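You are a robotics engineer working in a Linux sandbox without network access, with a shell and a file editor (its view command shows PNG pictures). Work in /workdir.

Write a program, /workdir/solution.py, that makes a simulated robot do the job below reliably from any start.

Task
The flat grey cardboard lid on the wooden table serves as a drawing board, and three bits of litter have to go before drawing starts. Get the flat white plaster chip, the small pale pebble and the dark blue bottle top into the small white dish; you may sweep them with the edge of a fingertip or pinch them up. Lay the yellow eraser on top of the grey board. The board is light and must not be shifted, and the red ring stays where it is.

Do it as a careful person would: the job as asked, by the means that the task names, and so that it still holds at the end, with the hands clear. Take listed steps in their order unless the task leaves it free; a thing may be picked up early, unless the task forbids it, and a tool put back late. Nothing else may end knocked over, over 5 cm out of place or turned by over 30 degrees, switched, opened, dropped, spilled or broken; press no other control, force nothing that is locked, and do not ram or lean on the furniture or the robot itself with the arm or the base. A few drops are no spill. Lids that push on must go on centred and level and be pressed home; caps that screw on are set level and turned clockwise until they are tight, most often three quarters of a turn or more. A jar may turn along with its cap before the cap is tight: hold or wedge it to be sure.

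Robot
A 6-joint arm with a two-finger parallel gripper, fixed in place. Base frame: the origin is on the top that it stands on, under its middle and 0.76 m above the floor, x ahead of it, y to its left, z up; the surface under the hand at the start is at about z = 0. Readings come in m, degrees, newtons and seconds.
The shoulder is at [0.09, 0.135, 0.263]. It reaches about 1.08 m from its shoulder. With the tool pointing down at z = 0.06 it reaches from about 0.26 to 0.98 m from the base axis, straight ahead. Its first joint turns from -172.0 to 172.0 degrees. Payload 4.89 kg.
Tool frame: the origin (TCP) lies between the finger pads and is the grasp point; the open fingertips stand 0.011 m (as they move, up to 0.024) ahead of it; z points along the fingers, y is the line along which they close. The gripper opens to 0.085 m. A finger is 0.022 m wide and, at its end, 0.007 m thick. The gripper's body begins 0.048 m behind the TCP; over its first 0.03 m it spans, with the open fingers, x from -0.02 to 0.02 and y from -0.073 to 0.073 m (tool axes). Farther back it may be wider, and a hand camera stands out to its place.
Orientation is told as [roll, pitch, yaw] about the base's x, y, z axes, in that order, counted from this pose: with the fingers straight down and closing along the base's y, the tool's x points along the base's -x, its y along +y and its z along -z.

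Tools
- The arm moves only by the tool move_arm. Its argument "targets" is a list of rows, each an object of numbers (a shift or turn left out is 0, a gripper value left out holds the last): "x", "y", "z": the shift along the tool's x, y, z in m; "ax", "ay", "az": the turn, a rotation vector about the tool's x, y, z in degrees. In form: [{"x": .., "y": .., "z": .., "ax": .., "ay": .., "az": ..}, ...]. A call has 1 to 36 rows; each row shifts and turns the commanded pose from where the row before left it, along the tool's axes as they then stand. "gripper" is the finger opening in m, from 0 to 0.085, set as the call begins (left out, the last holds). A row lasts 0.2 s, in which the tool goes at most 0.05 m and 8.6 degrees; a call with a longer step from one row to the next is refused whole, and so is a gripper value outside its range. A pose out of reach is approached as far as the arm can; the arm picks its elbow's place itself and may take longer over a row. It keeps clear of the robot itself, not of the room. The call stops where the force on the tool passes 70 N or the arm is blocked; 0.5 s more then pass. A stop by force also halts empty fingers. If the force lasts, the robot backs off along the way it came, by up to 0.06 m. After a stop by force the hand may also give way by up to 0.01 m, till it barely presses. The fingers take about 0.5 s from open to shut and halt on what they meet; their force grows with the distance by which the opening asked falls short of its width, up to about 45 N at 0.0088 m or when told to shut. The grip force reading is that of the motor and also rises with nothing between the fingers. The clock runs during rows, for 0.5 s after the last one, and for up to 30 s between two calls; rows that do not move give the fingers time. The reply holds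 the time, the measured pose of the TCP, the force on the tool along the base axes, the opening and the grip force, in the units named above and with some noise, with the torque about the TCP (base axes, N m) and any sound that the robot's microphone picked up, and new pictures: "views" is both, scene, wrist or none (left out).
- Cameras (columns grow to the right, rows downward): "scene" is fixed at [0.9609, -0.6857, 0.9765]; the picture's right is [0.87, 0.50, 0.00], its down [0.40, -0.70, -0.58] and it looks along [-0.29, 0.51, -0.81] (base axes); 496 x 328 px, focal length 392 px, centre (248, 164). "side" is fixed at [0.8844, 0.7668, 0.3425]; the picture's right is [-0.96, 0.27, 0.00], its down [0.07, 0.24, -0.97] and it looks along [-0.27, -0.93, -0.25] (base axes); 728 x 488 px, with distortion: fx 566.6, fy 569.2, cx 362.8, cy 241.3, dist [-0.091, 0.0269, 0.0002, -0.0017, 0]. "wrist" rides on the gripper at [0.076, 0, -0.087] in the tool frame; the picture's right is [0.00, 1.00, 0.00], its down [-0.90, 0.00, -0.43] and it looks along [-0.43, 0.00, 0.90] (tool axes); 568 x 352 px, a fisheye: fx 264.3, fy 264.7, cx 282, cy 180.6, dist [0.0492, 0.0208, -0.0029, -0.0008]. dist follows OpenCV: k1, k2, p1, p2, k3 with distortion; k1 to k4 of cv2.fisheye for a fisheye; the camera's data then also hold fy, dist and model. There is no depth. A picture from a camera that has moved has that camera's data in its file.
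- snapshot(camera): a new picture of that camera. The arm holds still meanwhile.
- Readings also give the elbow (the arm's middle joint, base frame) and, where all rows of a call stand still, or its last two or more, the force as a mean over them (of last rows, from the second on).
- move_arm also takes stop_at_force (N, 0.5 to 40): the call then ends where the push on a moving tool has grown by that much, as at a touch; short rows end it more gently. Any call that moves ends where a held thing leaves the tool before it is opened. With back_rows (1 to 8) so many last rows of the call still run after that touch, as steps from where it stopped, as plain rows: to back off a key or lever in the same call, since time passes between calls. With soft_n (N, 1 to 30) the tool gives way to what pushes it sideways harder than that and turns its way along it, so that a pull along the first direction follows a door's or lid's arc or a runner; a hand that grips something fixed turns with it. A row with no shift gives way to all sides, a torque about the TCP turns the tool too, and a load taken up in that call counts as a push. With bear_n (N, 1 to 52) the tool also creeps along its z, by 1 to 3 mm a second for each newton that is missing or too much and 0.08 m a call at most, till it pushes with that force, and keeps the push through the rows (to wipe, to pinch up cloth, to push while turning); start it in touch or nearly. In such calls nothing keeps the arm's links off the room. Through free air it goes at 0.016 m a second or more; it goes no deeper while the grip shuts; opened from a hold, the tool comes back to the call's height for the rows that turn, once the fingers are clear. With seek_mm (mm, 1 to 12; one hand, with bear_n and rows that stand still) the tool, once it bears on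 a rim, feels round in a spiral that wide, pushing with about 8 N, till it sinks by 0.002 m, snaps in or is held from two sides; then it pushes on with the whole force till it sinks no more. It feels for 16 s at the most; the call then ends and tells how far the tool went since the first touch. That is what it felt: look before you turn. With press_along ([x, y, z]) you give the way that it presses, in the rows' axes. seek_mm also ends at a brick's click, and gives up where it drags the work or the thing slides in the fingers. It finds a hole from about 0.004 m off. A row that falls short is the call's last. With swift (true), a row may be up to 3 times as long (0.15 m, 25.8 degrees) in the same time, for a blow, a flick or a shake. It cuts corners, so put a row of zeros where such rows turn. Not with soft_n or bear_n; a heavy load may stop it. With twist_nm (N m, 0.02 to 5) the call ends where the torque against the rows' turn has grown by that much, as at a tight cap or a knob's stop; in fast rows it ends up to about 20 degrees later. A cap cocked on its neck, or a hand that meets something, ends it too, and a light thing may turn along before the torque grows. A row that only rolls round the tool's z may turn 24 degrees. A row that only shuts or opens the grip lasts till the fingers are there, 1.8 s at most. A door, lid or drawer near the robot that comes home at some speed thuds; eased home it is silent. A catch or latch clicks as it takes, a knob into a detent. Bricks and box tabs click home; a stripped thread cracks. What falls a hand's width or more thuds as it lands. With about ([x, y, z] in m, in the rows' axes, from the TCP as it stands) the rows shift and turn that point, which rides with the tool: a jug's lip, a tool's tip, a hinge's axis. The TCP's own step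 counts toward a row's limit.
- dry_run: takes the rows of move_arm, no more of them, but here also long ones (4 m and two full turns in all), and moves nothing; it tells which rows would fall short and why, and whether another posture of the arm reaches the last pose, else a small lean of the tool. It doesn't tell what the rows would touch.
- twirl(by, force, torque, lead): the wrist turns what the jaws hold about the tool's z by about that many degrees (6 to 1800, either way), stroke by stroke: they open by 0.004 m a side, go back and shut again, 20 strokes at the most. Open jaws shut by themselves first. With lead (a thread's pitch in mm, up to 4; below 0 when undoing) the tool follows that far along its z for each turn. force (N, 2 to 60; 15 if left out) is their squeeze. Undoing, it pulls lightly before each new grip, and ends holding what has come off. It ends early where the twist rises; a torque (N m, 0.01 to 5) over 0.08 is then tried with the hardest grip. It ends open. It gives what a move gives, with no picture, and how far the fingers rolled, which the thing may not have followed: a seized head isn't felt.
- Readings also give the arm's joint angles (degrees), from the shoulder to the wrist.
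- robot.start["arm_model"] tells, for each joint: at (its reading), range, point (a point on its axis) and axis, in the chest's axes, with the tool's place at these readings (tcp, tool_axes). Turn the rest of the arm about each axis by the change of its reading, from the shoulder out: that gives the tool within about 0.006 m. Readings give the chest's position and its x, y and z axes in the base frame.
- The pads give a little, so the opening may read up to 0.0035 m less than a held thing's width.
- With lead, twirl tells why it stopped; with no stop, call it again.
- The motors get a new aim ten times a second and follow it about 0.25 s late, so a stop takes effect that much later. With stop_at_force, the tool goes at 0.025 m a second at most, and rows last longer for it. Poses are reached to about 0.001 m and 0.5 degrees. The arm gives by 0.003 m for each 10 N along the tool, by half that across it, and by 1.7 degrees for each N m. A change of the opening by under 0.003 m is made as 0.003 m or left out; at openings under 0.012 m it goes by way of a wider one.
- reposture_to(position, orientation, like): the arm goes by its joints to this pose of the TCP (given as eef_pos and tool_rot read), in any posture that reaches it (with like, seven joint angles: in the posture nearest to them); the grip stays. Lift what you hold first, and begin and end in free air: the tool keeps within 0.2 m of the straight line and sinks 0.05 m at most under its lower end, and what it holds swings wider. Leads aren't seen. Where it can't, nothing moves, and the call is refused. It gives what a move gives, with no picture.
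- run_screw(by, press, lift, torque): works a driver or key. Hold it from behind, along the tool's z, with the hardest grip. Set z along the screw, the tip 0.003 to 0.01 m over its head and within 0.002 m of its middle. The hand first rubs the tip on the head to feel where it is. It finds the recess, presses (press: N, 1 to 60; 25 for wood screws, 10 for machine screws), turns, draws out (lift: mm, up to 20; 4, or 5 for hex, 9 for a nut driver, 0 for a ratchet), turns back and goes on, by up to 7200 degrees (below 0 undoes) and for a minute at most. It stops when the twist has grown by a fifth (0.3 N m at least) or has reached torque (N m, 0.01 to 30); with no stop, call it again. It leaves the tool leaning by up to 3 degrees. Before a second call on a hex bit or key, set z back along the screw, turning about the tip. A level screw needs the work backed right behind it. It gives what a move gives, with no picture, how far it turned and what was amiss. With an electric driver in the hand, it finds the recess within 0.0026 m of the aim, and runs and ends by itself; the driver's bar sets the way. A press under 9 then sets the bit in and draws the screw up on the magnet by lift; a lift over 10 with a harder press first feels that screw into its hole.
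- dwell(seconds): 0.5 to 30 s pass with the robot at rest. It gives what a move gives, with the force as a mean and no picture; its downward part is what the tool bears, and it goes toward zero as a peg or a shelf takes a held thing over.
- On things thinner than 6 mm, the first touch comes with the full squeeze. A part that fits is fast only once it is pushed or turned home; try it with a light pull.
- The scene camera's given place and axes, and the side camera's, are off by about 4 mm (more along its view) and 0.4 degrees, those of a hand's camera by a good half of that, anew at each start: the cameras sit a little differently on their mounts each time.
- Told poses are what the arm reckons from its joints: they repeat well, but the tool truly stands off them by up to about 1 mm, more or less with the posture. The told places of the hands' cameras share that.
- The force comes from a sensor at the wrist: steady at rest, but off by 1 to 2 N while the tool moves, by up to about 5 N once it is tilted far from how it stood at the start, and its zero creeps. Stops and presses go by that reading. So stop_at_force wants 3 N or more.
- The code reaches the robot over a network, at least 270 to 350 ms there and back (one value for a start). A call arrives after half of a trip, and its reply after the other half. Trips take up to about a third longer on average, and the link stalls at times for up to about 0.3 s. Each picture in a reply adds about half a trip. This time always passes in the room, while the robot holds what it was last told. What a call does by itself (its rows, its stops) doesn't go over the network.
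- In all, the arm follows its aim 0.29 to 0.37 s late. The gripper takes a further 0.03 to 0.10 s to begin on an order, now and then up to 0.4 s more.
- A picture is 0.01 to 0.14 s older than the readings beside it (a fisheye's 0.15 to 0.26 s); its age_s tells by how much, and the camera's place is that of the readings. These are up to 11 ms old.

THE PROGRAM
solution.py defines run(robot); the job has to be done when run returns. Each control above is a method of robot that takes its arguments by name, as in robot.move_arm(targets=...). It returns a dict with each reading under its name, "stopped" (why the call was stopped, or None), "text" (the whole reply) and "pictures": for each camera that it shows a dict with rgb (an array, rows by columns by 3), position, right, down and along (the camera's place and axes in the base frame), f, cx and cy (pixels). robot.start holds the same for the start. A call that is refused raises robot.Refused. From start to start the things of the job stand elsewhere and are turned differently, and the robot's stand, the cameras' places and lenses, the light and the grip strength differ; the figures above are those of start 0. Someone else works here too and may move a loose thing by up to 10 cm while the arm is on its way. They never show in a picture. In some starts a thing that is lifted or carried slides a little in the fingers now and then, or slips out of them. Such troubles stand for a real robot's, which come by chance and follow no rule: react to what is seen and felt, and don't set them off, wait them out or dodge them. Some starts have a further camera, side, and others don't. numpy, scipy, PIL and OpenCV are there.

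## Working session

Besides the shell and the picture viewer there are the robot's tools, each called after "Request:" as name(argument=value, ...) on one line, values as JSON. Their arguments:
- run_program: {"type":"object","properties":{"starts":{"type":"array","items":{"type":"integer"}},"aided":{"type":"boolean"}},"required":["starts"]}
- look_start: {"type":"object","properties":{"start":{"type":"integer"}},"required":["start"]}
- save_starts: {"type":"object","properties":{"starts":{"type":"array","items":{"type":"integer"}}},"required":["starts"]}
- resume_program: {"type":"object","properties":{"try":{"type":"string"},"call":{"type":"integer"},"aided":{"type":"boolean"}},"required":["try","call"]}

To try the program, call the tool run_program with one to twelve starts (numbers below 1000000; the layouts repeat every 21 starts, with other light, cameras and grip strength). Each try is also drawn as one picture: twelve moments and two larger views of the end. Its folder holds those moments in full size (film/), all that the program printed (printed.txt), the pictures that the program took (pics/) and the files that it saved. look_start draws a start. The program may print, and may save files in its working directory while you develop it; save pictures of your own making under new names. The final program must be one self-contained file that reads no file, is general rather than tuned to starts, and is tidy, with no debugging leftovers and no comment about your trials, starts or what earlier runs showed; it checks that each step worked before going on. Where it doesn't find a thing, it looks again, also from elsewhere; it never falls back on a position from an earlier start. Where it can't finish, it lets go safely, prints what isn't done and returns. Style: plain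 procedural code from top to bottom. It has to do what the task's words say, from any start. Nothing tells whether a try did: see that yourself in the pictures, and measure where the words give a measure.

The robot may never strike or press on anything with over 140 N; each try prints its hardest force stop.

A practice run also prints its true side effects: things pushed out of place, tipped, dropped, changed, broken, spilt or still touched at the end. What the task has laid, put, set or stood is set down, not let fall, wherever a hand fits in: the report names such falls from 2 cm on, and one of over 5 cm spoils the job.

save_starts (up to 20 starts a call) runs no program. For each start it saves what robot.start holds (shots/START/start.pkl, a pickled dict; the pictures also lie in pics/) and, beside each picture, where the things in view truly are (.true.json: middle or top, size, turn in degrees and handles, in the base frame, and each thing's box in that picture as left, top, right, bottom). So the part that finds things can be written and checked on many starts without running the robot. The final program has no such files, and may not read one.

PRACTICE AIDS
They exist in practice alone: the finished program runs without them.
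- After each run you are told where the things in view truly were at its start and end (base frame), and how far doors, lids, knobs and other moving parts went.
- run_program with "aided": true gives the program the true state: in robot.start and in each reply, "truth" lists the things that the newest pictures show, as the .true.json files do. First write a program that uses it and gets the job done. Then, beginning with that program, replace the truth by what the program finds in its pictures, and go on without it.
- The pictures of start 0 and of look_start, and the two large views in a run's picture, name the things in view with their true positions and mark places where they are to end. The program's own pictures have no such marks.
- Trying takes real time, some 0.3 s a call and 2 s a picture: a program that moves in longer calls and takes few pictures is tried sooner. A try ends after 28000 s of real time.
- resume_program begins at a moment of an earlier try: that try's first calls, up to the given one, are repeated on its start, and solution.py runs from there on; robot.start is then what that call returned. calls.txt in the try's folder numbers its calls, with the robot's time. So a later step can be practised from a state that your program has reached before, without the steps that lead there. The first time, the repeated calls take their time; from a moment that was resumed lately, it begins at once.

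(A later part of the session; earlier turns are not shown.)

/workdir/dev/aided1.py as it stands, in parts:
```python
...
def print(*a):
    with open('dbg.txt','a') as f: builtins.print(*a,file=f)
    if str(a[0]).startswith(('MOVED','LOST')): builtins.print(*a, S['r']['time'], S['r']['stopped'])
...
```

Request:
run_program(starts=[9121,20141,20043,104,20113,30009,30010,30011,30012,30013,30014,30015])

```text
start 9121: the program ran to its end; ended at 203 s after 95 calls; force stops 0; side effects: none; picture: runs/063_start9121/film.png
truly, at the start (base frame, m): plaster chip middle [0.562, -0.174, 0.031], turned -45.0 degrees; trinket dish middle [0.432, -0.415, 0.012], turned -77.0 degrees; pebble middle [0.482, -0.238, 0.032], turned -45.0 degrees; bottle top middle [0.448, -0.132, 0.034], turned -45.0 degrees; eraser middle [0.564, 0.035, 0.005], turned 159.0 degrees; shoe box lid middle [0.477, -0.16, 0.014], turned -45.0 degrees
truly, at the end (base frame, m): plaster chip middle [0.427, -0.429, 0.011], turned -140.0 degrees; trinket dish middle [0.432, -0.415, 0.012], turned -77.0 degrees; pebble middle [0.447, -0.412, 0.012], turned -71.0 degrees; bottle top middle [0.427, -0.397, 0.014], turned -106.0 degrees; eraser middle [0.478, -0.159, 0.033], turned 69.0 degrees; shoe box lid middle [0.477, -0.16, 0.014], turned -45.0 degrees; curtain ring middle [0.717, -0.131, 0.005], turned -45.0 degrees
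Done: the litter is in the dish and the eraser lies on the board.

start 20141: the program ran to its end; ended at 196 s after 95 calls; force stops 0; side effects: none; picture: runs/063_start20141/film.png
truly, at the start (base frame, m): plaster chip middle [0.477, -0.516, 0.031], turned 56.0 degrees; trinket dish middle [0.487, -0.229, 0.012], turned 100.0 degrees; pebble middle [0.555, -0.583, 0.032], turned 56.0 degrees; bottle top middle [0.457, -0.636, 0.034], turned 56.0 degrees; eraser middle [0.217, -0.812, 0.005], turned -40.0 degrees; shoe box lid middle [0.479, -0.603, 0.014], turned 56.0 degrees; curtain ring middle [0.26, -0.417, 0.005], turned 90.0 degrees
truly, at the end (base frame, m): plaster chip middle [0.479, -0.24, 0.011], turned 63.0 degrees; trinket dish middle [0.487, -0.229, 0.012], turned 100.0 degrees; pebble middle [0.503, -0.223, 0.012], turned 112.0 degrees; bottle top middle [0.478, -0.211, 0.014], turned 44.0 degrees; eraser middle [0.477, -0.603, 0.033], turned 34.0 degrees; shoe box lid middle [0.479, -0.603, 0.014], turned 56.0 degrees; curtain ring middle [0.26, -0.417, 0.005], turned 90.0 degrees
Done: the litter is in the dish and the eraser lies on the board.

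start 20043: the program ran to its end; ended at 209 s after 95 calls; force stops 0; side effects: none; picture: runs/063_start20043/film.png
truly, at the start (base frame, m): plaster chip middle [0.544, -0.448, 0.031], turned -36.0 degrees; trinket dish middle [0.792, -0.448, 0.012], turned 168.0 degrees; pebble middle [0.475, -0.524, 0.032], turned -36.0 degrees; bottle top middle [0.425, -0.425, 0.034], turned -36.0 degrees; eraser middle [0.712, -0.182, 0.005], turned 56.0 degrees; shoe box lid middle [0.457, -0.448, 0.014], turned -36.0 degrees; curtain ring middle [0.65, -0.083, 0.005], turned 0.0 degrees
truly, at the end (base frame, m): plaster chip middle [0.782, -0.458, 0.011], turned 57.0 degrees; trinket dish middle [0.792, -0.448, 0.012], turned 168.0 degrees; pebble middle [0.809, -0.446, 0.012], turned 107.0 degrees; bottle top middle [0.788, -0.428, 0.014], turned -61.0 degrees; eraser middle [0.454, -0.447, 0.033], turned 41.0 degrees; shoe box lid middle [0.457, -0.448, 0.014], turned -36.0 degrees
Done: the litter is in the dish and the eraser lies on the board.

start 104: the program ran to its end; ended at 196 s after 95 calls; force stops 0; side effects: none; picture: runs/063_start104/film.png
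truly, at the start (base frame, m): plaster chip middle [0.554, -0.29, 0.031], turned -27.0 degrees; trinket dish middle [0.596, -0.523, 0.012], turned -44.0 degrees; pebble middle [0.497, -0.375, 0.032], turned -27.0 degrees; bottle top middle [0.433, -0.284, 0.034], turned -27.0 degrees; eraser middle [0.647, 0.212, 0.005], turned 142.0 degrees; shoe box lid middle [0.468, -0.302, 0.014], turned -27.0 degrees; curtain ring middle [0.713, -0.135, 0.005], turned -45.0 degrees
truly, at the end (base frame, m): plaster chip middle [0.584, -0.533, 0.011], turned 49.0 degrees; trinket dish middle [0.595, -0.523, 0.012], turned -44.0 degrees; pebble middle [0.612, -0.524, 0.012], turned 101.0 degrees; bottle top middle [0.593, -0.507, 0.014], turned -69.0 degrees; eraser middle [0.465, -0.303, 0.033], turned 53.0 degrees; shoe box lid middle [0.468, -0.303, 0.014], turned -27.0 degrees; curtain ring middle [0.713, -0.135, 0.005], turned -45.0 degrees
Done: the litter is in the dish and the eraser lies on the board.

start 20113: the program ran to its end; ended at 224 s after 106 calls; force stops 0; side effects: none; picture: runs/063_start20113/film.png
truly, at the start (base frame, m): plaster chip middle [0.323, -0.447, 0.031], turned 23.0 degrees; trinket dish middle [0.706, -0.583, 0.012], turned -143.0 degrees; pebble middle [0.352, -0.545, 0.032], turned 23.0 degrees; bottle top middle [0.241, -0.537, 0.034], turned 23.0 degrees; eraser middle [0.477, -0.222, 0.005], turned 31.0 degrees; shoe box lid middle [0.278, -0.521, 0.014], turned 23.0 degrees; curtain ring middle [0.55, -0.228, 0.005], turned 0.0 degrees
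truly, at the end (base frame, m): plaster chip middle [0.696, -0.592, 0.011], turned 48.0 degrees; trinket dish middle [0.706, -0.583, 0.012], turned -143.0 degrees; pebble middle [0.725, -0.584, 0.012], turned 101.0 degrees; bottle top middle [0.707, -0.564, 0.014], turned 10.0 degrees; eraser middle [0.278, -0.519, 0.033], turned 23.0 degrees; shoe box lid middle [0.278, -0.521, 0.014], turned 23.0 degrees
Done: the litter is in the dish and the eraser lies on the board.

start 30009: the program ran to its end; ended at 198 s after 95 calls; force stops 0; side effects: none; picture: runs/063_start30009/film.png
truly, at the start (base frame, m): plaster chip middle [0.834, 0.068, 0.031], turned 76.0 degrees; trinket dish middle [0.388, -0.142, 0.012], turned -163.0 degrees; pebble middle [0.93, 0.032, 0.032], turned 76.0 degrees; bottle top middle [0.856, -0.052, 0.034], turned 76.0 degrees; eraser middle [0.662, -0.502, 0.005], turned 34.0 degrees; shoe box lid middle [0.866, -0.013, 0.014], turned 76.0 degrees; curtain ring middle [0.488, -0.29, 0.005], turned 180.0 degrees
truly, at the end (base frame, m): plaster chip middle [0.382, -0.156, 0.011], turned 67.0 degrees; trinket dish middle [0.388, -0.143, 0.012], turned -163.0 degrees; pebble middle [0.404, -0.136, 0.012], turned 110.0 degrees; bottle top middle [0.38, -0.128, 0.014], turned 15.0 degrees; eraser middle [0.864, -0.016, 0.033], turned 89.0 degrees; shoe box lid middle [0.866, -0.013, 0.014], turned 76.0 degrees
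Done: the litter is in the dish and the eraser lies on the board.

start 30010: the program ran to its end; ended at 196 s after 95 calls; force stops 0; side effects: none; picture: runs/063_start30010/film.png
truly, at the start (base frame, m): plaster chip middle [0.508, -0.268, 0.031], turned 33.0 degrees; trinket dish middle [0.909, -0.258, 0.012], turned -115.0 degrees; pebble middle [0.553, -0.36, 0.032], turned 33.0 degrees; bottle top middle [0.442, -0.371, 0.034], turned 33.0 degrees; eraser middle [0.509, 0.117, 0.005], turned 127.0 degrees; shoe box lid middle [0.476, -0.349, 0.014], turned 33.0 degrees
truly, at the end (base frame, m): plaster chip middle [0.904, -0.27, 0.011], turned 72.0 degrees; trinket dish middle [0.909, -0.258, 0.012], turned -115.0 degrees; pebble middle [0.926, -0.249, 0.012], turned 121.0 degrees; bottle top middle [0.898, -0.242, 0.014], turned 22.0 degrees; eraser middle [0.473, -0.346, 0.033], turned 50.0 degrees; shoe box lid middle [0.476, -0.349, 0.014], turned 33.0 degrees
Done: the litter is in the dish and the eraser lies on the board.

start 30011: the program ran to its end; ended at 193 s after 95 calls; force stops 0; side effects: none; picture: runs/063_start30011/film.png
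truly, at the start (base frame, m): plaster chip middle [0.477, -0.516, 0.031], turned 56.0 degrees; trinket dish middle [0.487, -0.229, 0.012], turned 100.0 degrees; pebble middle [0.555, -0.583, 0.032], turned 56.0 degrees; bottle top middle [0.457, -0.636, 0.034], turned 56.0 degrees; eraser middle [0.217, -0.812, 0.005], turned -39.0 degrees; shoe box lid middle [0.479, -0.603, 0.014], turned 56.0 degrees; curtain ring middle [0.26, -0.417, 0.005], turned 90.0 degrees
truly, at the end (base frame, m): plaster chip middle [0.48, -0.24, 0.011], turned 63.0 degrees; trinket dish middle [0.487, -0.229, 0.012], turned 100.0 degrees; pebble middle [0.505, -0.223, 0.012], turned 115.0 degrees; bottle top middle [0.48, -0.212, 0.014], turned 49.0 degrees; eraser middle [0.48, -0.603, 0.033], turned 35.0 degrees; shoe box lid middle [0.479, -0.603, 0.014], turned 56.0 degrees; curtain ring middle [0.26, -0.417, 0.005], turned 90.0 degrees
Done: the litter is in the dish and the eraser lies on the board.

start 30012: the program ran to its end; ended at 183 s after 95 calls; force stops 0; side effects: none; picture: runs/063_start30012/film.png
truly, at the start (base frame, m): plaster chip middle [0.545, -0.426, 0.031], turned 23.0 degrees; trinket dish middle [0.64, -0.696, 0.012], turned -33.0 degrees; pebble middle [0.575, -0.524, 0.032], turned 23.0 degrees; bottle top middle [0.464, -0.516, 0.034], turned 23.0 degrees; eraser middle [0.64, -0.049, 0.005], turned 134.0 degrees; shoe box lid middle [0.501, -0.5, 0.014], turned 23.0 degrees
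truly, at the end (base frame, m): plaster chip middle [0.628, -0.703, 0.011], turned 39.0 degrees; trinket dish middle [0.64, -0.696, 0.012], turned -33.0 degrees; pebble middle [0.657, -0.696, 0.012], turned 88.0 degrees; bottle top middle [0.639, -0.676, 0.014], turned -10.0 degrees; eraser middle [0.498, -0.498, 0.033], turned 41.0 degrees; shoe box lid middle [0.501, -0.5, 0.014], turned 23.0 degrees; curtain ring middle [0.713, -0.302, 0.005], turned -45.0 degrees
Done: the litter is in the dish and the eraser lies on the board.

start 30013: the program ran to its end; ended at 207 s after 95 calls; force stops 0; side effects: none; picture: runs/063_start30013/film.png
truly, at the start (base frame, m): plaster chip middle [0.337, -0.234, 0.031], turned 92.0 degrees; trinket dish middle [0.759, -0.572, 0.012], turned -101.0 degrees; pebble middle [0.439, -0.243, 0.032], turned 92.0 degrees; bottle top middle [0.391, -0.343, 0.034], turned 92.0 degrees; eraser middle [0.748, -0.083, 0.005], turned 84.0 degrees; shoe box lid middle [0.39, -0.303, 0.014], turned 92.0 degrees; curtain ring middle [0.698, -0.287, 0.005], turned -45.0 degrees
truly, at the end (base frame, m): plaster chip middle [0.749, -0.582, 0.011], turned 49.0 degrees; trinket dish middle [0.758, -0.572, 0.012], turned -101.0 degrees; pebble middle [0.777, -0.569, 0.012], turned 96.0 degrees; bottle top middle [0.753, -0.555, 0.014], turned 68.0 degrees; eraser middle [0.389, -0.303, 0.033], turned 47.0 degrees; shoe box lid middle [0.39, -0.303, 0.014], turned 92.0 degrees; curtain ring middle [0.698, -0.287, 0.005], turned -45.0 degrees
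Done: the litter is in the dish and the eraser lies on the board.

start 30014: the program ran to its end; ended at 198 s after 95 calls; force stops 0; side effects: none; picture: runs/063_start30014/film.png
truly, at the start (base frame, m): plaster chip middle [0.808, -0.047, 0.031], turned 74.0 degrees; trinket dish middle [0.54, 0.146, 0.012], turned 94.0 degrees; pebble middle [0.903, -0.086, 0.032], turned 74.0 degrees; bottle top middle [0.826, -0.167, 0.034], turned 74.0 degrees; eraser middle [0.513, -0.312, 0.005], turned 114.0 degrees; shoe box lid middle [0.837, -0.129, 0.014], turned 74.0 degrees
truly, at the end (base frame, m): plaster chip middle [0.541, 0.133, 0.011], turned 107.0 degrees; trinket dish middle [0.54, 0.146, 0.012], turned 94.0 degrees; pebble middle [0.547, 0.16, 0.012], turned 157.0 degrees; bottle top middle [0.522, 0.153, 0.014], turned 70.0 degrees; eraser middle [0.836, -0.127, 0.033], turned 81.0 degrees; shoe box lid middle [0.837, -0.129, 0.014], turned 74.0 degrees; curtain ring middle [0.516, -0.149, 0.005], turned 135.0 degrees
Done: the litter is in the dish and the eraser lies on the board.

start 30015: the program ran to its end; ended at 193 s after 95 calls; force stops 0; side effects: none; picture: runs/063_start30015/film.png
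truly, at the start (base frame, m): plaster chip middle [0.436, -0.261, 0.031], turned -45.0 degrees; trinket dish middle [0.488, -0.404, 0.012], turned 136.0 degrees; pebble middle [0.355, -0.325, 0.032], turned -45.0 degrees; bottle top middle [0.322, -0.218, 0.034], turned -45.0 degrees; eraser middle [0.586, -0.025, 0.005], turned -95.0 degrees; shoe box lid middle [0.35, -0.247, 0.014], turned -45.0 degrees; curtain ring middle [0.607, -0.197, 0.005], turned -45.0 degrees
truly, at the end (base frame, m): plaster chip middle [0.481, -0.417, 0.011], turned -132.0 degrees; trinket dish middle [0.488, -0.404, 0.012], turned 136.0 degrees; pebble middle [0.506, -0.404, 0.012], turned 101.0 degrees; bottle top middle [0.486, -0.388, 0.014], turned -79.0 degrees; eraser middle [0.35, -0.246, 0.033], turned -130.0 degrees; shoe box lid middle [0.35, -0.247, 0.014], turned -45.0 degrees; curtain ring middle [0.607, -0.197, 0.005], turned -45.0 degrees
Done: the litter is in the dish and the eraser lies on the board.
```

Request:
run_program(starts=[30016,30017,30018,30019,30020,30021,30022,30023,30024,30025,30026,30027])

```text
start 30016: the program ran to its end; ended at 194 s after 95 calls; force stops 0; side effects: none; picture: runs/064_start30016/film.png
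truly, at the start (base frame, m): plaster chip middle [0.562, -0.174, 0.031], turned -45.0 degrees; trinket dish middle [0.432, -0.415, 0.012], turned -77.0 degrees; pebble middle [0.482, -0.238, 0.032], turned -45.0 degrees; bottle top middle [0.448, -0.131, 0.034], turned -45.0 degrees; eraser middle [0.564, 0.036, 0.005], turned 159.0 degrees; shoe box lid middle [0.477, -0.16, 0.014], turned -45.0 degrees; curtain ring middle [0.717, -0.131, 0.005], turned -45.0 degrees
truly, at the end (base frame, m): plaster chip middle [0.425, -0.426, 0.011], turned -141.0 degrees; trinket dish middle [0.433, -0.416, 0.012], turned -78.0 degrees; pebble middle [0.447, -0.416, 0.012], turned -86.0 degrees; bottle top middle [0.433, -0.396, 0.014], turned -108.0 degrees; eraser middle [0.476, -0.159, 0.033], turned 69.0 degrees; shoe box lid middle [0.477, -0.16, 0.014], turned -45.0 degrees; curtain ring middle [0.717, -0.131, 0.005], turned -45.0 degrees
Done: the litter is in the dish and the eraser lies on the board.

start 30017: the program ran to its end; ended at 188 s after 95 calls; force stops 0; side effects: none; picture: runs/064_start30017/film.png
truly, at the start (base frame, m): plaster chip middle [0.312, -0.39, 0.031], turned -173.0 degrees; trinket dish middle [0.606, -0.473, 0.012], turned 155.0 degrees; pebble middle [0.311, -0.287, 0.032], turned -173.0 degrees; bottle top middle [0.415, -0.327, 0.034], turned -173.0 degrees; eraser middle [0.598, -0.242, 0.005], turned 143.0 degrees; shoe box lid middle [0.376, -0.331, 0.014], turned -173.0 degrees
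truly, at the end (base frame, m): plaster chip middle [0.597, -0.487, 0.011], turned -130.0 degrees; trinket dish middle [0.604, -0.475, 0.012], turned 155.0 degrees; pebble middle [0.617, -0.473, 0.012], turned -77.0 degrees; bottle top middle [0.599, -0.457, 0.014], turned 154.0 degrees; eraser middle [0.374, -0.331, 0.033], turned -136.0 degrees; shoe box lid middle [0.376, -0.332, 0.014], turned -173.0 degrees; curtain ring middle [0.666, -0.256, 0.005], turned -45.0 degrees
Done: the litter is in the dish and the eraser lies on the board.

start 30018: the program ran to its end; ended at 205 s after 95 calls; force stops 0; side effects: none; picture: runs/064_start30018/film.png
truly, at the start (base frame, m): plaster chip middle [0.544, -0.448, 0.031], turned -36.0 degrees; trinket dish middle [0.792, -0.448, 0.012], turned 168.0 degrees; pebble middle [0.475, -0.524, 0.032], turned -36.0 degrees; bottle top middle [0.425, -0.425, 0.034], turned -36.0 degrees; eraser middle [0.712, -0.182, 0.005], turned 56.0 degrees; shoe box lid middle [0.457, -0.448, 0.014], turned -36.0 degrees
truly, at the end (base frame, m): plaster chip middle [0.785, -0.458, 0.011], turned 60.0 degrees; trinket dish middle [0.792, -0.448, 0.012], turned 168.0 degrees; pebble middle [0.809, -0.443, 0.012], turned 108.0 degrees; bottle top middle [0.786, -0.428, 0.014], turned -52.0 degrees; eraser middle [0.455, -0.446, 0.033], turned 42.0 degrees; shoe box lid middle [0.457, -0.448, 0.014], turned -36.0 degrees
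Done: the litter is in the dish and the eraser lies on the board.

start 30019: the program ran to its end; ended at 200 s after 95 calls; force stops 0; side effects: none; picture: runs/064_start30019/film.png
truly, at the start (base frame, m): plaster chip middle [0.812, -0.131, 0.031], turned -144.0 degrees; trinket dish middle [0.568, 0.244, 0.012], turned 160.0 degrees; pebble middle [0.761, -0.042, 0.032], turned -144.0 degrees; bottle top middle [0.872, -0.025, 0.034], turned -144.0 degrees; eraser middle [0.39, -0.286, 0.005], turned -151.0 degrees; shoe box lid middle [0.839, -0.049, 0.014], turned -144.0 degrees; curtain ring middle [0.46, -0.035, 0.005], turned 135.0 degrees
truly, at the end (base frame, m): plaster chip middle [0.579, 0.233, 0.011], turned -64.0 degrees; trinket dish middle [0.57, 0.244, 0.012], turned 158.0 degrees; pebble middle [0.575, 0.258, 0.012], turned -11.0 degrees; bottle top middle [0.551, 0.248, 0.014], turned -152.0 degrees; eraser middle [0.841, -0.047, 0.033], turned -94.0 degrees; shoe box lid middle [0.839, -0.049, 0.014], turned -144.0 degrees
Done: the litter is in the dish and the eraser lies on the board.

start 30020: the program ran to its end; ended at 191 s after 95 calls; force stops 0; side effects: none; picture: runs/064_start30020/film.png
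truly, at the start (base frame, m): plaster chip middle [0.417, -0.059, 0.031], turned 168.0 degrees; trinket dish middle [0.773, 0.008, 0.012], turned -138.0 degrees; pebble middle [0.449, 0.038, 0.032], turned 168.0 degrees; bottle top middle [0.535, -0.032, 0.034], turned 168.0 degrees; eraser middle [0.499, 0.339, 0.005], turned 57.0 degrees; shoe box lid middle [0.496, -0.024, 0.014], turned 168.0 degrees; curtain ring middle [0.476, 0.29, 0.005], turned 0.0 degrees
truly, at the end (base frame, m): plaster chip middle [0.772, -0.007, 0.011], turned 89.0 degrees; trinket dish middle [0.773, 0.007, 0.012], turned -138.0 degrees; pebble middle [0.786, 0.02, 0.012], turned 139.0 degrees; bottle top middle [0.759, 0.017, 0.014], turned 142.0 degrees; eraser middle [0.493, -0.025, 0.033], turned 87.0 degrees; shoe box lid middle [0.496, -0.024, 0.014], turned 168.0 degrees; curtain ring middle [0.476, 0.29, 0.005], turned 0.0 degrees
Done: the litter is in the dish and the eraser lies on the board.

start 30021: the program ran to its end; ended at 197 s after 95 calls; force stops 0; side effects: none; picture: runs/064_start30021/film.png
truly, at the start (base frame, m): plaster chip middle [0.442, -0.491, 0.031], turned 155.0 degrees; trinket dish middle [0.652, -0.109, 0.012], turned 45.0 degrees; pebble middle [0.495, -0.404, 0.032], turned 155.0 degrees; bottle top middle [0.563, -0.492, 0.034], turned 155.0 degrees; eraser middle [0.287, -0.512, 0.005], turned 55.0 degrees; shoe box lid middle [0.527, -0.475, 0.014], turned 155.0 degrees
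truly, at the end (base frame, m): plaster chip middle [0.656, -0.123, 0.011], turned -101.0 degrees; trinket dish middle [0.652, -0.109, 0.012], turned 45.0 degrees; pebble middle [0.663, -0.1, 0.012], turned -46.0 degrees; bottle top middle [0.638, -0.094, 0.014], turned 157.0 degrees; eraser middle [0.529, -0.475, 0.033], turned 45.0 degrees; shoe box lid middle [0.527, -0.475, 0.014], turned 155.0 degrees; curtain ring middle [0.267, -0.2, 0.005], turned 90.0 degrees
Done: the litter is in the dish and the eraser lies on the board.

start 30022: the program ran to its end; ended at 205 s after 95 calls; force stops 0; side effects: none; picture: runs/064_start30022/film.png
truly, at the start (base frame, m): plaster chip middle [0.676, -0.637, 0.031], turned -76.0 degrees; trinket dish middle [0.715, -0.194, 0.012], turned 27.0 degrees; pebble middle [0.575, -0.65, 0.032], turned -76.0 degrees; bottle top middle [0.601, -0.542, 0.034], turned -76.0 degrees; eraser middle [0.264, -0.572, 0.005], turned 123.0 degrees; shoe box lid middle [0.61, -0.581, 0.014], turned -76.0 degrees
truly, at the end (base frame, m): plaster chip middle [0.712, -0.207, 0.011], turned -109.0 degrees; trinket dish middle [0.715, -0.194, 0.012], turned 27.0 degrees; pebble middle [0.725, -0.19, 0.012], turned -72.0 degrees; bottle top middle [0.706, -0.176, 0.014], turned -83.0 degrees; eraser middle [0.608, -0.58, 0.033], turned 43.0 degrees; shoe box lid middle [0.61, -0.581, 0.014], turned -76.0 degrees; curtain ring middle [0.36, -0.384, 0.005], turned 90.0 degrees
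Done: the litter is in the dish and the eraser lies on the board.

start 30023: the program ran to its end; ended at 194 s after 95 calls; force stops 0; side effects: none; picture: runs/064_start30023/film.png
truly, at the start (base frame, m): plaster chip middle [0.376, -0.479, 0.031], turned 146.0 degrees; trinket dish middle [0.267, -0.264, 0.012], turned -22.0 degrees; pebble middle [0.442, -0.401, 0.032], turned 146.0 degrees; bottle top middle [0.496, -0.499, 0.034], turned 146.0 degrees; eraser middle [-0.001, -0.632, 0.005], turned 46.0 degrees; shoe box lid middle [0.462, -0.477, 0.014], turned 146.0 degrees; curtain ring middle [0.053, -0.463, 0.005], turned 135.0 degrees
truly, at the end (base frame, m): plaster chip middle [0.26, -0.274, 0.011], turned -141.0 degrees; trinket dish middle [0.267, -0.264, 0.012], turned -22.0 degrees; pebble middle [0.282, -0.264, 0.012], turned -85.0 degrees; bottle top middle [0.267, -0.244, 0.014], turned 110.0 degrees; eraser middle [0.464, -0.475, 0.033], turned 41.0 degrees; shoe box lid middle [0.463, -0.477, 0.014], turned 146.0 degrees
Done: the litter is in the dish and the eraser lies on the board.

start 30024: the program ran to its end; ended at 190 s after 95 calls; force stops 0; side effects: none; picture: runs/064_start30024/film.png
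truly, at the start (base frame, m): plaster chip middle [0.459, -0.399, 0.031], turned 19.0 degrees; trinket dish middle [0.665, -0.369, 0.012], turned 86.0 degrees; pebble middle [0.48, -0.499, 0.032], turned 19.0 degrees; bottle top middle [0.37, -0.482, 0.034], turned 19.0 degrees; eraser middle [0.638, 0.021, 0.005], turned -31.0 degrees; shoe box lid middle [0.408, -0.469, 0.014], turned 19.0 degrees; curtain ring middle [0.65, -0.095, 0.005], turned 0.0 degrees
truly, at the end (base frame, m): plaster chip middle [0.656, -0.381, 0.011], turned 62.0 degrees; trinket dish middle [0.664, -0.37, 0.012], turned 86.0 degrees; pebble middle [0.681, -0.367, 0.012], turned 112.0 degrees; bottle top middle [0.657, -0.352, 0.014], turned 9.0 degrees; eraser middle [0.409, -0.471, 0.033], turned -144.0 degrees; shoe box lid middle [0.408, -0.469, 0.014], turned 19.0 degrees
Done: the litter is in the dish and the eraser lies on the board.

start 30025: the program ran to its end; ended at 196 s after 95 calls; force stops 0; side effects: none; picture: runs/064_start30025/film.png
truly, at the start (base frame, m): plaster chip middle [0.323, -0.447, 0.031], turned 23.0 degrees; trinket dish middle [0.706, -0.583, 0.012], turned -143.0 degrees; pebble middle [0.352, -0.545, 0.032], turned 23.0 degrees; bottle top middle [0.241, -0.537, 0.034], turned 23.0 degrees; eraser middle [0.477, -0.222, 0.005], turned 31.0 degrees; shoe box lid middle [0.278, -0.521, 0.014], turned 23.0 degrees; curtain ring middle [0.55, -0.228, 0.005], turned 0.0 degrees
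truly, at the end (base frame, m): plaster chip middle [0.696, -0.592, 0.011], turned 49.0 degrees; trinket dish middle [0.706, -0.583, 0.012], turned -143.0 degrees; pebble middle [0.725, -0.582, 0.012], turned 102.0 degrees; bottle top middle [0.702, -0.563, 0.014], turned 31.0 degrees; eraser middle [0.278, -0.52, 0.033], turned 23.0 degrees; shoe box lid middle [0.278, -0.521, 0.014], turned 23.0 degrees
Done: the litter is in the dish and the eraser lies on the board.

start 30026: the program ran to its end; ended at 209 s after 95 calls; force stops 0; side effects: none; picture: runs/064_start30026/film.png
truly, at the start (base frame, m): plaster chip middle [0.601, -0.672, 0.031], turned -110.0 degrees; trinket dish middle [0.607, -0.051, 0.012], turned 46.0 degrees; pebble middle [0.51, -0.626, 0.032], turned -110.0 degrees; bottle top middle [0.592, -0.55, 0.034], turned -110.0 degrees; eraser middle [0.181, -0.542, 0.005], turned -38.0 degrees; shoe box lid middle [0.578, -0.588, 0.014], turned -110.0 degrees; curtain ring middle [0.31, -0.207, 0.005], turned 90.0 degrees
truly, at the end (base frame, m): plaster chip middle [0.608, -0.066, 0.011], turned -97.0 degrees; trinket dish middle [0.607, -0.052, 0.012], turned 46.0 degrees; pebble middle [0.616, -0.042, 0.012], turned -43.0 degrees; bottle top middle [0.59, -0.04, 0.014], turned -112.0 degrees; eraser middle [0.575, -0.588, 0.033], turned 41.0 degrees; shoe box lid middle [0.578, -0.588, 0.014], turned -110.0 degrees
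Done: the litter is in the dish and the eraser lies on the board.

start 30027: the program ran to its end; ended at 207 s after 95 calls; force stops 0; side effects: none; picture: runs/064_start30027/film.png
truly, at the start (base frame, m): plaster chip middle [0.319, -0.351, 0.031], turned 174.0 degrees; trinket dish middle [0.613, -0.672, 0.012], turned -22.0 degrees; pebble middle [0.341, -0.251, 0.032], turned 174.0 degrees; bottle top middle [0.434, -0.312, 0.034], turned 174.0 degrees; eraser middle [0.522, -0.031, 0.005], turned 12.0 degrees; shoe box lid middle [0.395, -0.308, 0.014], turned 174.0 degrees; curtain ring middle [0.675, -0.264, 0.005], turned -45.0 degrees
truly, at the end (base frame, m): plaster chip middle [0.604, -0.684, 0.011], turned -142.0 degrees; trinket dish middle [0.613, -0.674, 0.012], turned -24.0 degrees; pebble middle [0.628, -0.675, 0.012], turned -85.0 degrees; bottle top middle [0.614, -0.655, 0.014], turned 132.0 degrees; eraser middle [0.392, -0.308, 0.033], turned 47.0 degrees; shoe box lid middle [0.395, -0.308, 0.014], turned 174.0 degrees; curtain ring middle [0.675, -0.264, 0.005], turned -45.0 degrees
Done: the litter is in the dish and the eraser lies on the board.
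```

Request:
run_program(starts=[30028,30029,141421,173205,223606,314159,271828,577215,618033,707106,866025,999331])

```text
start 30028: the program ran to its end; ended at 205 s after 95 calls; force stops 0; side effects: none; picture: runs/065_start30028/film.png
truly, at the start (base frame, m): plaster chip middle [0.412, -0.3, 0.031], turned -56.0 degrees; trinket dish middle [0.675, -0.692, 0.012], turned -128.0 degrees; pebble middle [0.321, -0.347, 0.032], turned -56.0 degrees; bottle top middle [0.308, -0.236, 0.034], turned -56.0 degrees; eraser middle [0.43, -0.078, 0.005], turned 66.0 degrees; shoe box lid middle [0.33, -0.269, 0.014], turned -56.0 degrees; curtain ring middle [0.732, -0.322, 0.005], turned -45.0 degrees
truly, at the end (base frame, m): plaster chip middle [0.669, -0.703, 0.011], turned -139.0 degrees; trinket dish middle [0.675, -0.692, 0.012], turned -128.0 degrees; pebble middle [0.695, -0.693, 0.012], turned 96.0 degrees; bottle top middle [0.674, -0.672, 0.014], turned -93.0 degrees; eraser middle [0.328, -0.268, 0.033], turned 45.0 degrees; shoe box lid middle [0.33, -0.269, 0.014], turned -56.0 degrees
Done: the litter is in the dish and the eraser lies on the board.

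start 30029: the program ran to its end; ended at 204 s after 95 calls; force stops 0; side effects: none; picture: runs/065_start30029/film.png
truly, at the start (base frame, m): plaster chip middle [0.554, -0.29, 0.031], turned -27.0 degrees; trinket dish middle [0.596, -0.523, 0.012], turned -44.0 degrees; pebble middle [0.497, -0.375, 0.032], turned -27.0 degrees; bottle top middle [0.433, -0.284, 0.034], turned -27.0 degrees; eraser middle [0.647, 0.212, 0.005], turned 142.0 degrees; shoe box lid middle [0.468, -0.302, 0.014], turned -27.0 degrees; curtain ring middle [0.713, -0.135, 0.005], turned -45.0 degrees
truly, at the end (base frame, m): plaster chip middle [0.585, -0.533, 0.011], turned 47.0 degrees; trinket dish middle [0.595, -0.524, 0.012], turned -44.0 degrees; pebble middle [0.612, -0.527, 0.012], turned 99.0 degrees; bottle top middle [0.596, -0.507, 0.014], turned -78.0 degrees; eraser middle [0.47, -0.305, 0.033], turned 53.0 degrees; shoe box lid middle [0.468, -0.302, 0.014], turned -27.0 degrees; curtain ring middle [0.713, -0.135, 0.005], turned -45.0 degrees
Done: the litter is in the dish and the eraser lies on the board.

start 141421: the program ran to its end; ended at 194 s after 95 calls; force stops 0; side effects: none; picture: runs/065_start141421/film.png
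truly, at the start (base frame, m): plaster chip middle [0.562, -0.174, 0.031], turned -45.0 degrees; trinket dish middle [0.432, -0.415, 0.012], turned -77.0 degrees; pebble middle [0.482, -0.238, 0.032], turned -45.0 degrees; bottle top middle [0.448, -0.131, 0.034], turned -45.0 degrees; eraser middle [0.564, 0.036, 0.005], turned 159.0 degrees; shoe box lid middle [0.477, -0.16, 0.014], turned -45.0 degrees
truly, at the end (base frame, m): plaster chip middle [0.423, -0.428, 0.011], turned -140.0 degrees; trinket dish middle [0.432, -0.416, 0.012], turned -78.0 degrees; pebble middle [0.447, -0.417, 0.012], turned -84.0 degrees; bottle top middle [0.431, -0.398, 0.014], turned -109.0 degrees; eraser middle [0.478, -0.16, 0.033], turned 69.0 degrees; shoe box lid middle [0.477, -0.16, 0.014], turned -45.0 degrees; curtain ring middle [0.717, -0.131, 0.005], turned -45.0 degrees
Done: the litter is in the dish and the eraser lies on the board.

start 173205: the program ran to its end; ended at 192 s after 95 calls; force stops 0; side effects: none; picture: runs/065_start173205/film.png
truly, at the start (base frame, m): plaster chip middle [0.319, -0.351, 0.031], turned 174.0 degrees; trinket dish middle [0.612, -0.672, 0.012], turned -22.0 degrees; pebble middle [0.341, -0.251, 0.032], turned 174.0 degrees; bottle top middle [0.434, -0.313, 0.034], turned 174.0 degrees; eraser middle [0.522, -0.031, 0.005], turned 12.0 degrees; shoe box lid middle [0.395, -0.308, 0.014], turned 174.0 degrees; curtain ring middle [0.674, -0.264, 0.005], turned -45.0 degrees
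truly, at the end (base frame, m): plaster chip middle [0.602, -0.685, 0.011], turned -142.0 degrees; trinket dish middle [0.612, -0.675, 0.012], turned -24.0 degrees; pebble middle [0.626, -0.677, 0.012], turned -85.0 degrees; bottle top middle [0.612, -0.654, 0.014], turned 133.0 degrees; eraser middle [0.393, -0.306, 0.033], turned 47.0 degrees; shoe box lid middle [0.395, -0.308, 0.014], turned 174.0 degrees; curtain ring middle [0.674, -0.264, 0.005], turned -45.0 degrees
Done: the litter is in the dish and the eraser lies on the board.

start 223606: the program ran to its end; ended at 203 s after 95 calls; force stops 0; side effects: none; picture: runs/065_start223606/film.png
truly, at the start (base frame, m): plaster chip middle [0.412, -0.299, 0.031], turned -56.0 degrees; trinket dish middle [0.675, -0.691, 0.012], turned -128.0 degrees; pebble middle [0.321, -0.347, 0.032], turned -56.0 degrees; bottle top middle [0.308, -0.236, 0.034], turned -56.0 degrees; eraser middle [0.43, -0.078, 0.005], turned 66.0 degrees; shoe box lid middle [0.33, -0.269, 0.014], turned -56.0 degrees; curtain ring middle [0.733, -0.322, 0.005], turned -45.0 degrees
truly, at the end (base frame, m): plaster chip middle [0.669, -0.703, 0.011], turned -139.0 degrees; trinket dish middle [0.675, -0.691, 0.012], turned -128.0 degrees; pebble middle [0.693, -0.693, 0.012], turned 88.0 degrees; bottle top middle [0.675, -0.672, 0.014], turned -83.0 degrees; eraser middle [0.328, -0.268, 0.033], turned 45.0 degrees; shoe box lid middle [0.33, -0.269, 0.014], turned -56.0 degrees
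Done: the litter is in the dish and the eraser lies on the board.

start 314159: the program ran to its end; ended at 196 s after 95 calls; force stops 0; side effects: none; picture: runs/065_start314159/film.png
truly, at the start (base frame, m): plaster chip middle [0.554, -0.29, 0.031], turned -27.0 degrees; trinket dish middle [0.596, -0.523, 0.012], turned -44.0 degrees; pebble middle [0.497, -0.375, 0.032], turned -27.0 degrees; bottle top middle [0.433, -0.284, 0.034], turned -27.0 degrees; eraser middle [0.647, 0.212, 0.005], turned 142.0 degrees; shoe box lid middle [0.468, -0.302, 0.014], turned -27.0 degrees; curtain ring middle [0.713, -0.135, 0.005], turned -45.0 degrees
truly, at the end (base frame, m): plaster chip middle [0.588, -0.533, 0.011], turned 43.0 degrees; trinket dish middle [0.597, -0.524, 0.012], turned -46.0 degrees; pebble middle [0.617, -0.525, 0.012], turned 93.0 degrees; bottle top middle [0.599, -0.505, 0.014], turned -78.0 degrees; eraser middle [0.467, -0.303, 0.033], turned 53.0 degrees; shoe box lid middle [0.468, -0.302, 0.014], turned -27.0 degrees; curtain ring middle [0.713, -0.135, 0.005], turned -45.0 degrees
Done: the litter is in the dish and the eraser lies on the board.

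start 271828: the program ran to its end; ended at 200 s after 95 calls; force stops 0; side effects: none; picture: runs/065_start271828/film.png
truly, at the start (base frame, m): plaster chip middle [0.337, -0.234, 0.031], turned 92.0 degrees; trinket dish middle [0.759, -0.572, 0.012], turned -101.0 degrees; pebble middle [0.439, -0.243, 0.032], turned 92.0 degrees; bottle top middle [0.391, -0.343, 0.034], turned 92.0 degrees; eraser middle [0.748, -0.083, 0.005], turned 84.0 degrees; shoe box lid middle [0.39, -0.303, 0.014], turned 92.0 degrees
truly, at the end (base frame, m): plaster chip middle [0.749, -0.582, 0.011], turned 49.0 degrees; trinket dish middle [0.759, -0.572, 0.012], turned -101.0 degrees; pebble middle [0.776, -0.569, 0.012], turned 100.0 degrees; bottle top middle [0.754, -0.555, 0.014], turned 68.0 degrees; eraser middle [0.389, -0.303, 0.033], turned 48.0 degrees; shoe box lid middle [0.39, -0.303, 0.014], turned 92.0 degrees; curtain ring middle [0.698, -0.287, 0.005], turned -45.0 degrees
Done: the litter is in the dish and the eraser lies on the board.

start 577215: the program ran to its end; ended at 209 s after 95 calls; force stops 0; side effects: none; picture: runs/065_start577215/film.png
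truly, at the start (base frame, m): plaster chip middle [0.544, -0.448, 0.031], turned -36.0 degrees; trinket dish middle [0.792, -0.448, 0.012], turned 168.0 degrees; pebble middle [0.475, -0.524, 0.032], turned -36.0 degrees; bottle top middle [0.425, -0.425, 0.034], turned -36.0 degrees; eraser middle [0.712, -0.182, 0.005], turned 56.0 degrees; shoe box lid middle [0.457, -0.448, 0.014], turned -36.0 degrees; curtain ring middle [0.65, -0.083, 0.005], turned 0.0 degrees
truly, at the end (base frame, m): plaster chip middle [0.784, -0.458, 0.011], turned 59.0 degrees; trinket dish middle [0.792, -0.448, 0.012], turned 168.0 degrees; pebble middle [0.808, -0.442, 0.012], turned 105.0 degrees; bottle top middle [0.785, -0.43, 0.014], turned -68.0 degrees; eraser middle [0.455, -0.447, 0.033], turned 41.0 degrees; shoe box lid middle [0.457, -0.448, 0.014], turned -36.0 degrees
Done: the litter is in the dish and the eraser lies on the board.

start 618033: the program ran to its end; ended at 190 s after 95 calls; force stops 0; side effects: none; picture: runs/065_start618033/film.png
truly, at the start (base frame, m): plaster chip middle [0.545, -0.426, 0.031], turned 23.0 degrees; trinket dish middle [0.639, -0.696, 0.012], turned -33.0 degrees; pebble middle [0.575, -0.524, 0.032], turned 23.0 degrees; bottle top middle [0.464, -0.517, 0.034], turned 23.0 degrees; eraser middle [0.64, -0.049, 0.005], turned 134.0 degrees; shoe box lid middle [0.501, -0.501, 0.014], turned 23.0 degrees; curtain ring middle [0.713, -0.303, 0.005], turned -45.0 degrees
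truly, at the end (base frame, m): plaster chip middle [0.629, -0.704, 0.011], turned 38.0 degrees; trinket dish middle [0.64, -0.696, 0.012], turned -34.0 degrees; pebble middle [0.657, -0.698, 0.012], turned 90.0 degrees; bottle top middle [0.641, -0.677, 0.014], turned -10.0 degrees; eraser middle [0.501, -0.5, 0.033], turned 41.0 degrees; shoe box lid middle [0.501, -0.501, 0.014], turned 23.0 degrees; curtain ring middle [0.713, -0.303, 0.005], turned -45.0 degrees
Done: the litter is in the dish and the eraser lies on the board.

start 707106: the program ran to its end; ended at 194 s after 95 calls; force stops 0; side effects: none; picture: runs/065_start707106/film.png
truly, at the start (base frame, m): plaster chip middle [0.459, -0.399, 0.031], turned 19.0 degrees; trinket dish middle [0.665, -0.369, 0.012], turned 86.0 degrees; pebble middle [0.48, -0.499, 0.032], turned 19.0 degrees; bottle top middle [0.37, -0.482, 0.034], turned 19.0 degrees; eraser middle [0.638, 0.021, 0.005], turned -31.0 degrees; shoe box lid middle [0.408, -0.469, 0.014], turned 19.0 degrees; curtain ring middle [0.65, -0.095, 0.005], turned 0.0 degrees
truly, at the end (base frame, m): plaster chip middle [0.659, -0.38, 0.011], turned 57.0 degrees; trinket dish middle [0.667, -0.371, 0.012], turned 83.0 degrees; pebble middle [0.686, -0.366, 0.012], turned 105.0 degrees; bottle top middle [0.661, -0.35, 0.014], turned 9.0 degrees; eraser middle [0.407, -0.467, 0.033], turned -143.0 degrees; shoe box lid middle [0.408, -0.469, 0.014], turned 19.0 degrees
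Done: the litter is in the dish and the eraser lies on the board.

start 866025: the program ran to its end; ended at 195 s after 95 calls; force stops 0; side effects: none; picture: runs/065_start866025/film.png
truly, at the start (base frame, m): plaster chip middle [0.436, -0.261, 0.031], turned -45.0 degrees; trinket dish middle [0.488, -0.404, 0.012], turned 136.0 degrees; pebble middle [0.355, -0.325, 0.032], turned -45.0 degrees; bottle top middle [0.322, -0.218, 0.034], turned -45.0 degrees; eraser middle [0.586, -0.025, 0.005], turned -95.0 degrees; shoe box lid middle [0.35, -0.247, 0.014], turned -45.0 degrees
truly, at the end (base frame, m): plaster chip middle [0.482, -0.421, 0.011], turned -136.0 degrees; trinket dish middle [0.487, -0.406, 0.012], turned 136.0 degrees; pebble middle [0.504, -0.405, 0.012], turned 96.0 degrees; bottle top middle [0.484, -0.388, 0.014], turned -79.0 degrees; eraser middle [0.348, -0.247, 0.033], turned -131.0 degrees; shoe box lid middle [0.35, -0.247, 0.014], turned -45.0 degrees; curtain ring middle [0.607, -0.197, 0.005], turned -45.0 degrees
Done: the litter is in the dish and the eraser lies on the board.

start 999331: the program ran to its end; ended at 199 s after 95 calls; force stops 0; side effects: none; picture: runs/065_start999331/film.png
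truly, at the start (base frame, m): plaster chip middle [0.337, -0.234, 0.031], turned 92.0 degrees; trinket dish middle [0.759, -0.572, 0.012], turned -101.0 degrees; pebble middle [0.439, -0.243, 0.032], turned 92.0 degrees; bottle top middle [0.391, -0.343, 0.034], turned 92.0 degrees; eraser middle [0.748, -0.083, 0.005], turned 84.0 degrees; shoe box lid middle [0.39, -0.303, 0.014], turned 92.0 degrees
truly, at the end (base frame, m): plaster chip middle [0.746, -0.582, 0.011], turned 49.0 degrees; trinket dish middle [0.759, -0.572, 0.012], turned -101.0 degrees; pebble middle [0.776, -0.57, 0.012], turned 99.0 degrees; bottle top middle [0.754, -0.554, 0.014], turned 69.0 degrees; eraser middle [0.389, -0.303, 0.033], turned 47.0 degrees; shoe box lid middle [0.39, -0.303, 0.014], turned 92.0 degrees; curtain ring middle [0.698, -0.288, 0.005], turned -45.0 degrees
Done: the litter is in the dish and the eraser lies on the board.
```

View /workdir/runs/065_start999331/film.png

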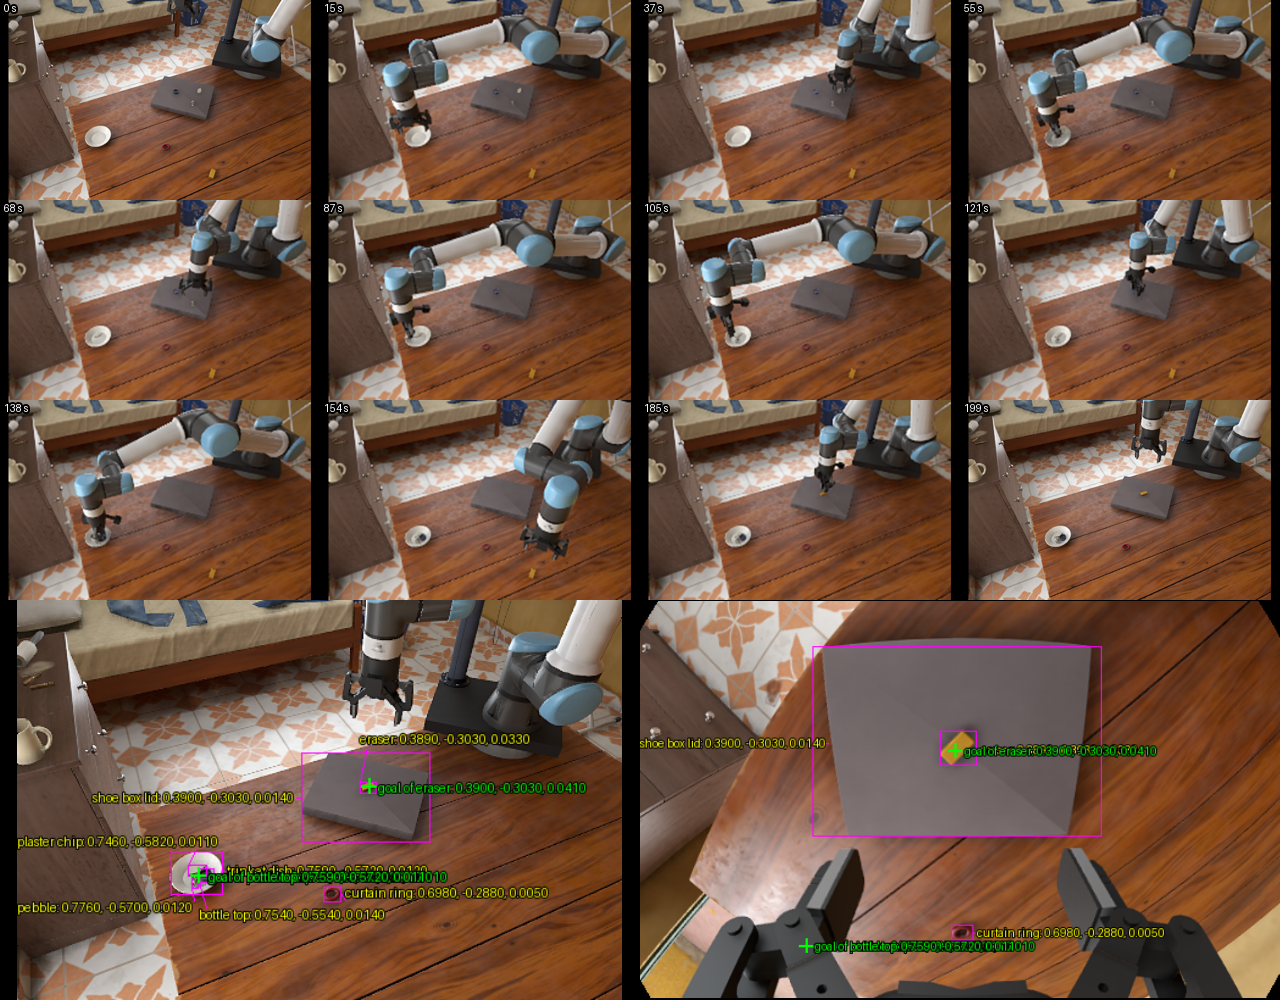

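```bash
cd /workdir && cmp solution.py dev/prog_v10.py && echo same && grep -n -i -E "truth|pickle|open\(|imwrite|imread|debug|trial|start [0-9]" solution.py; python3 - <<'EOF'
import ast,re
s=open('/workdir/solution.py').read(); t=ast.parse(s)
names=[n.name for n in t.body if isinstance(n,ast.FunctionDef)]+[x.id for n in t.body if isinstance(n,ast.Assign) for x in ast.walk(n.targets[0]) if isinstance(x,ast.Name)]
print('unused:',[n for n in names if len(re.findall(r'\b'+n+r'\b',s))<2])
print([ast.unparse(n) for n in t.body if isinstance(n,(ast.Import,ast.ImportFrom))])
EOF
cat runs/06[345]_*/printed.txt | sort | uniq -c
```

```text
same
unused: ['run']
['import cv2', 'import numpy as np', 'from scipy.spatial.transform import Rotation']
     36 Done: the litter is in the dish and the eraser lies on the board.
```

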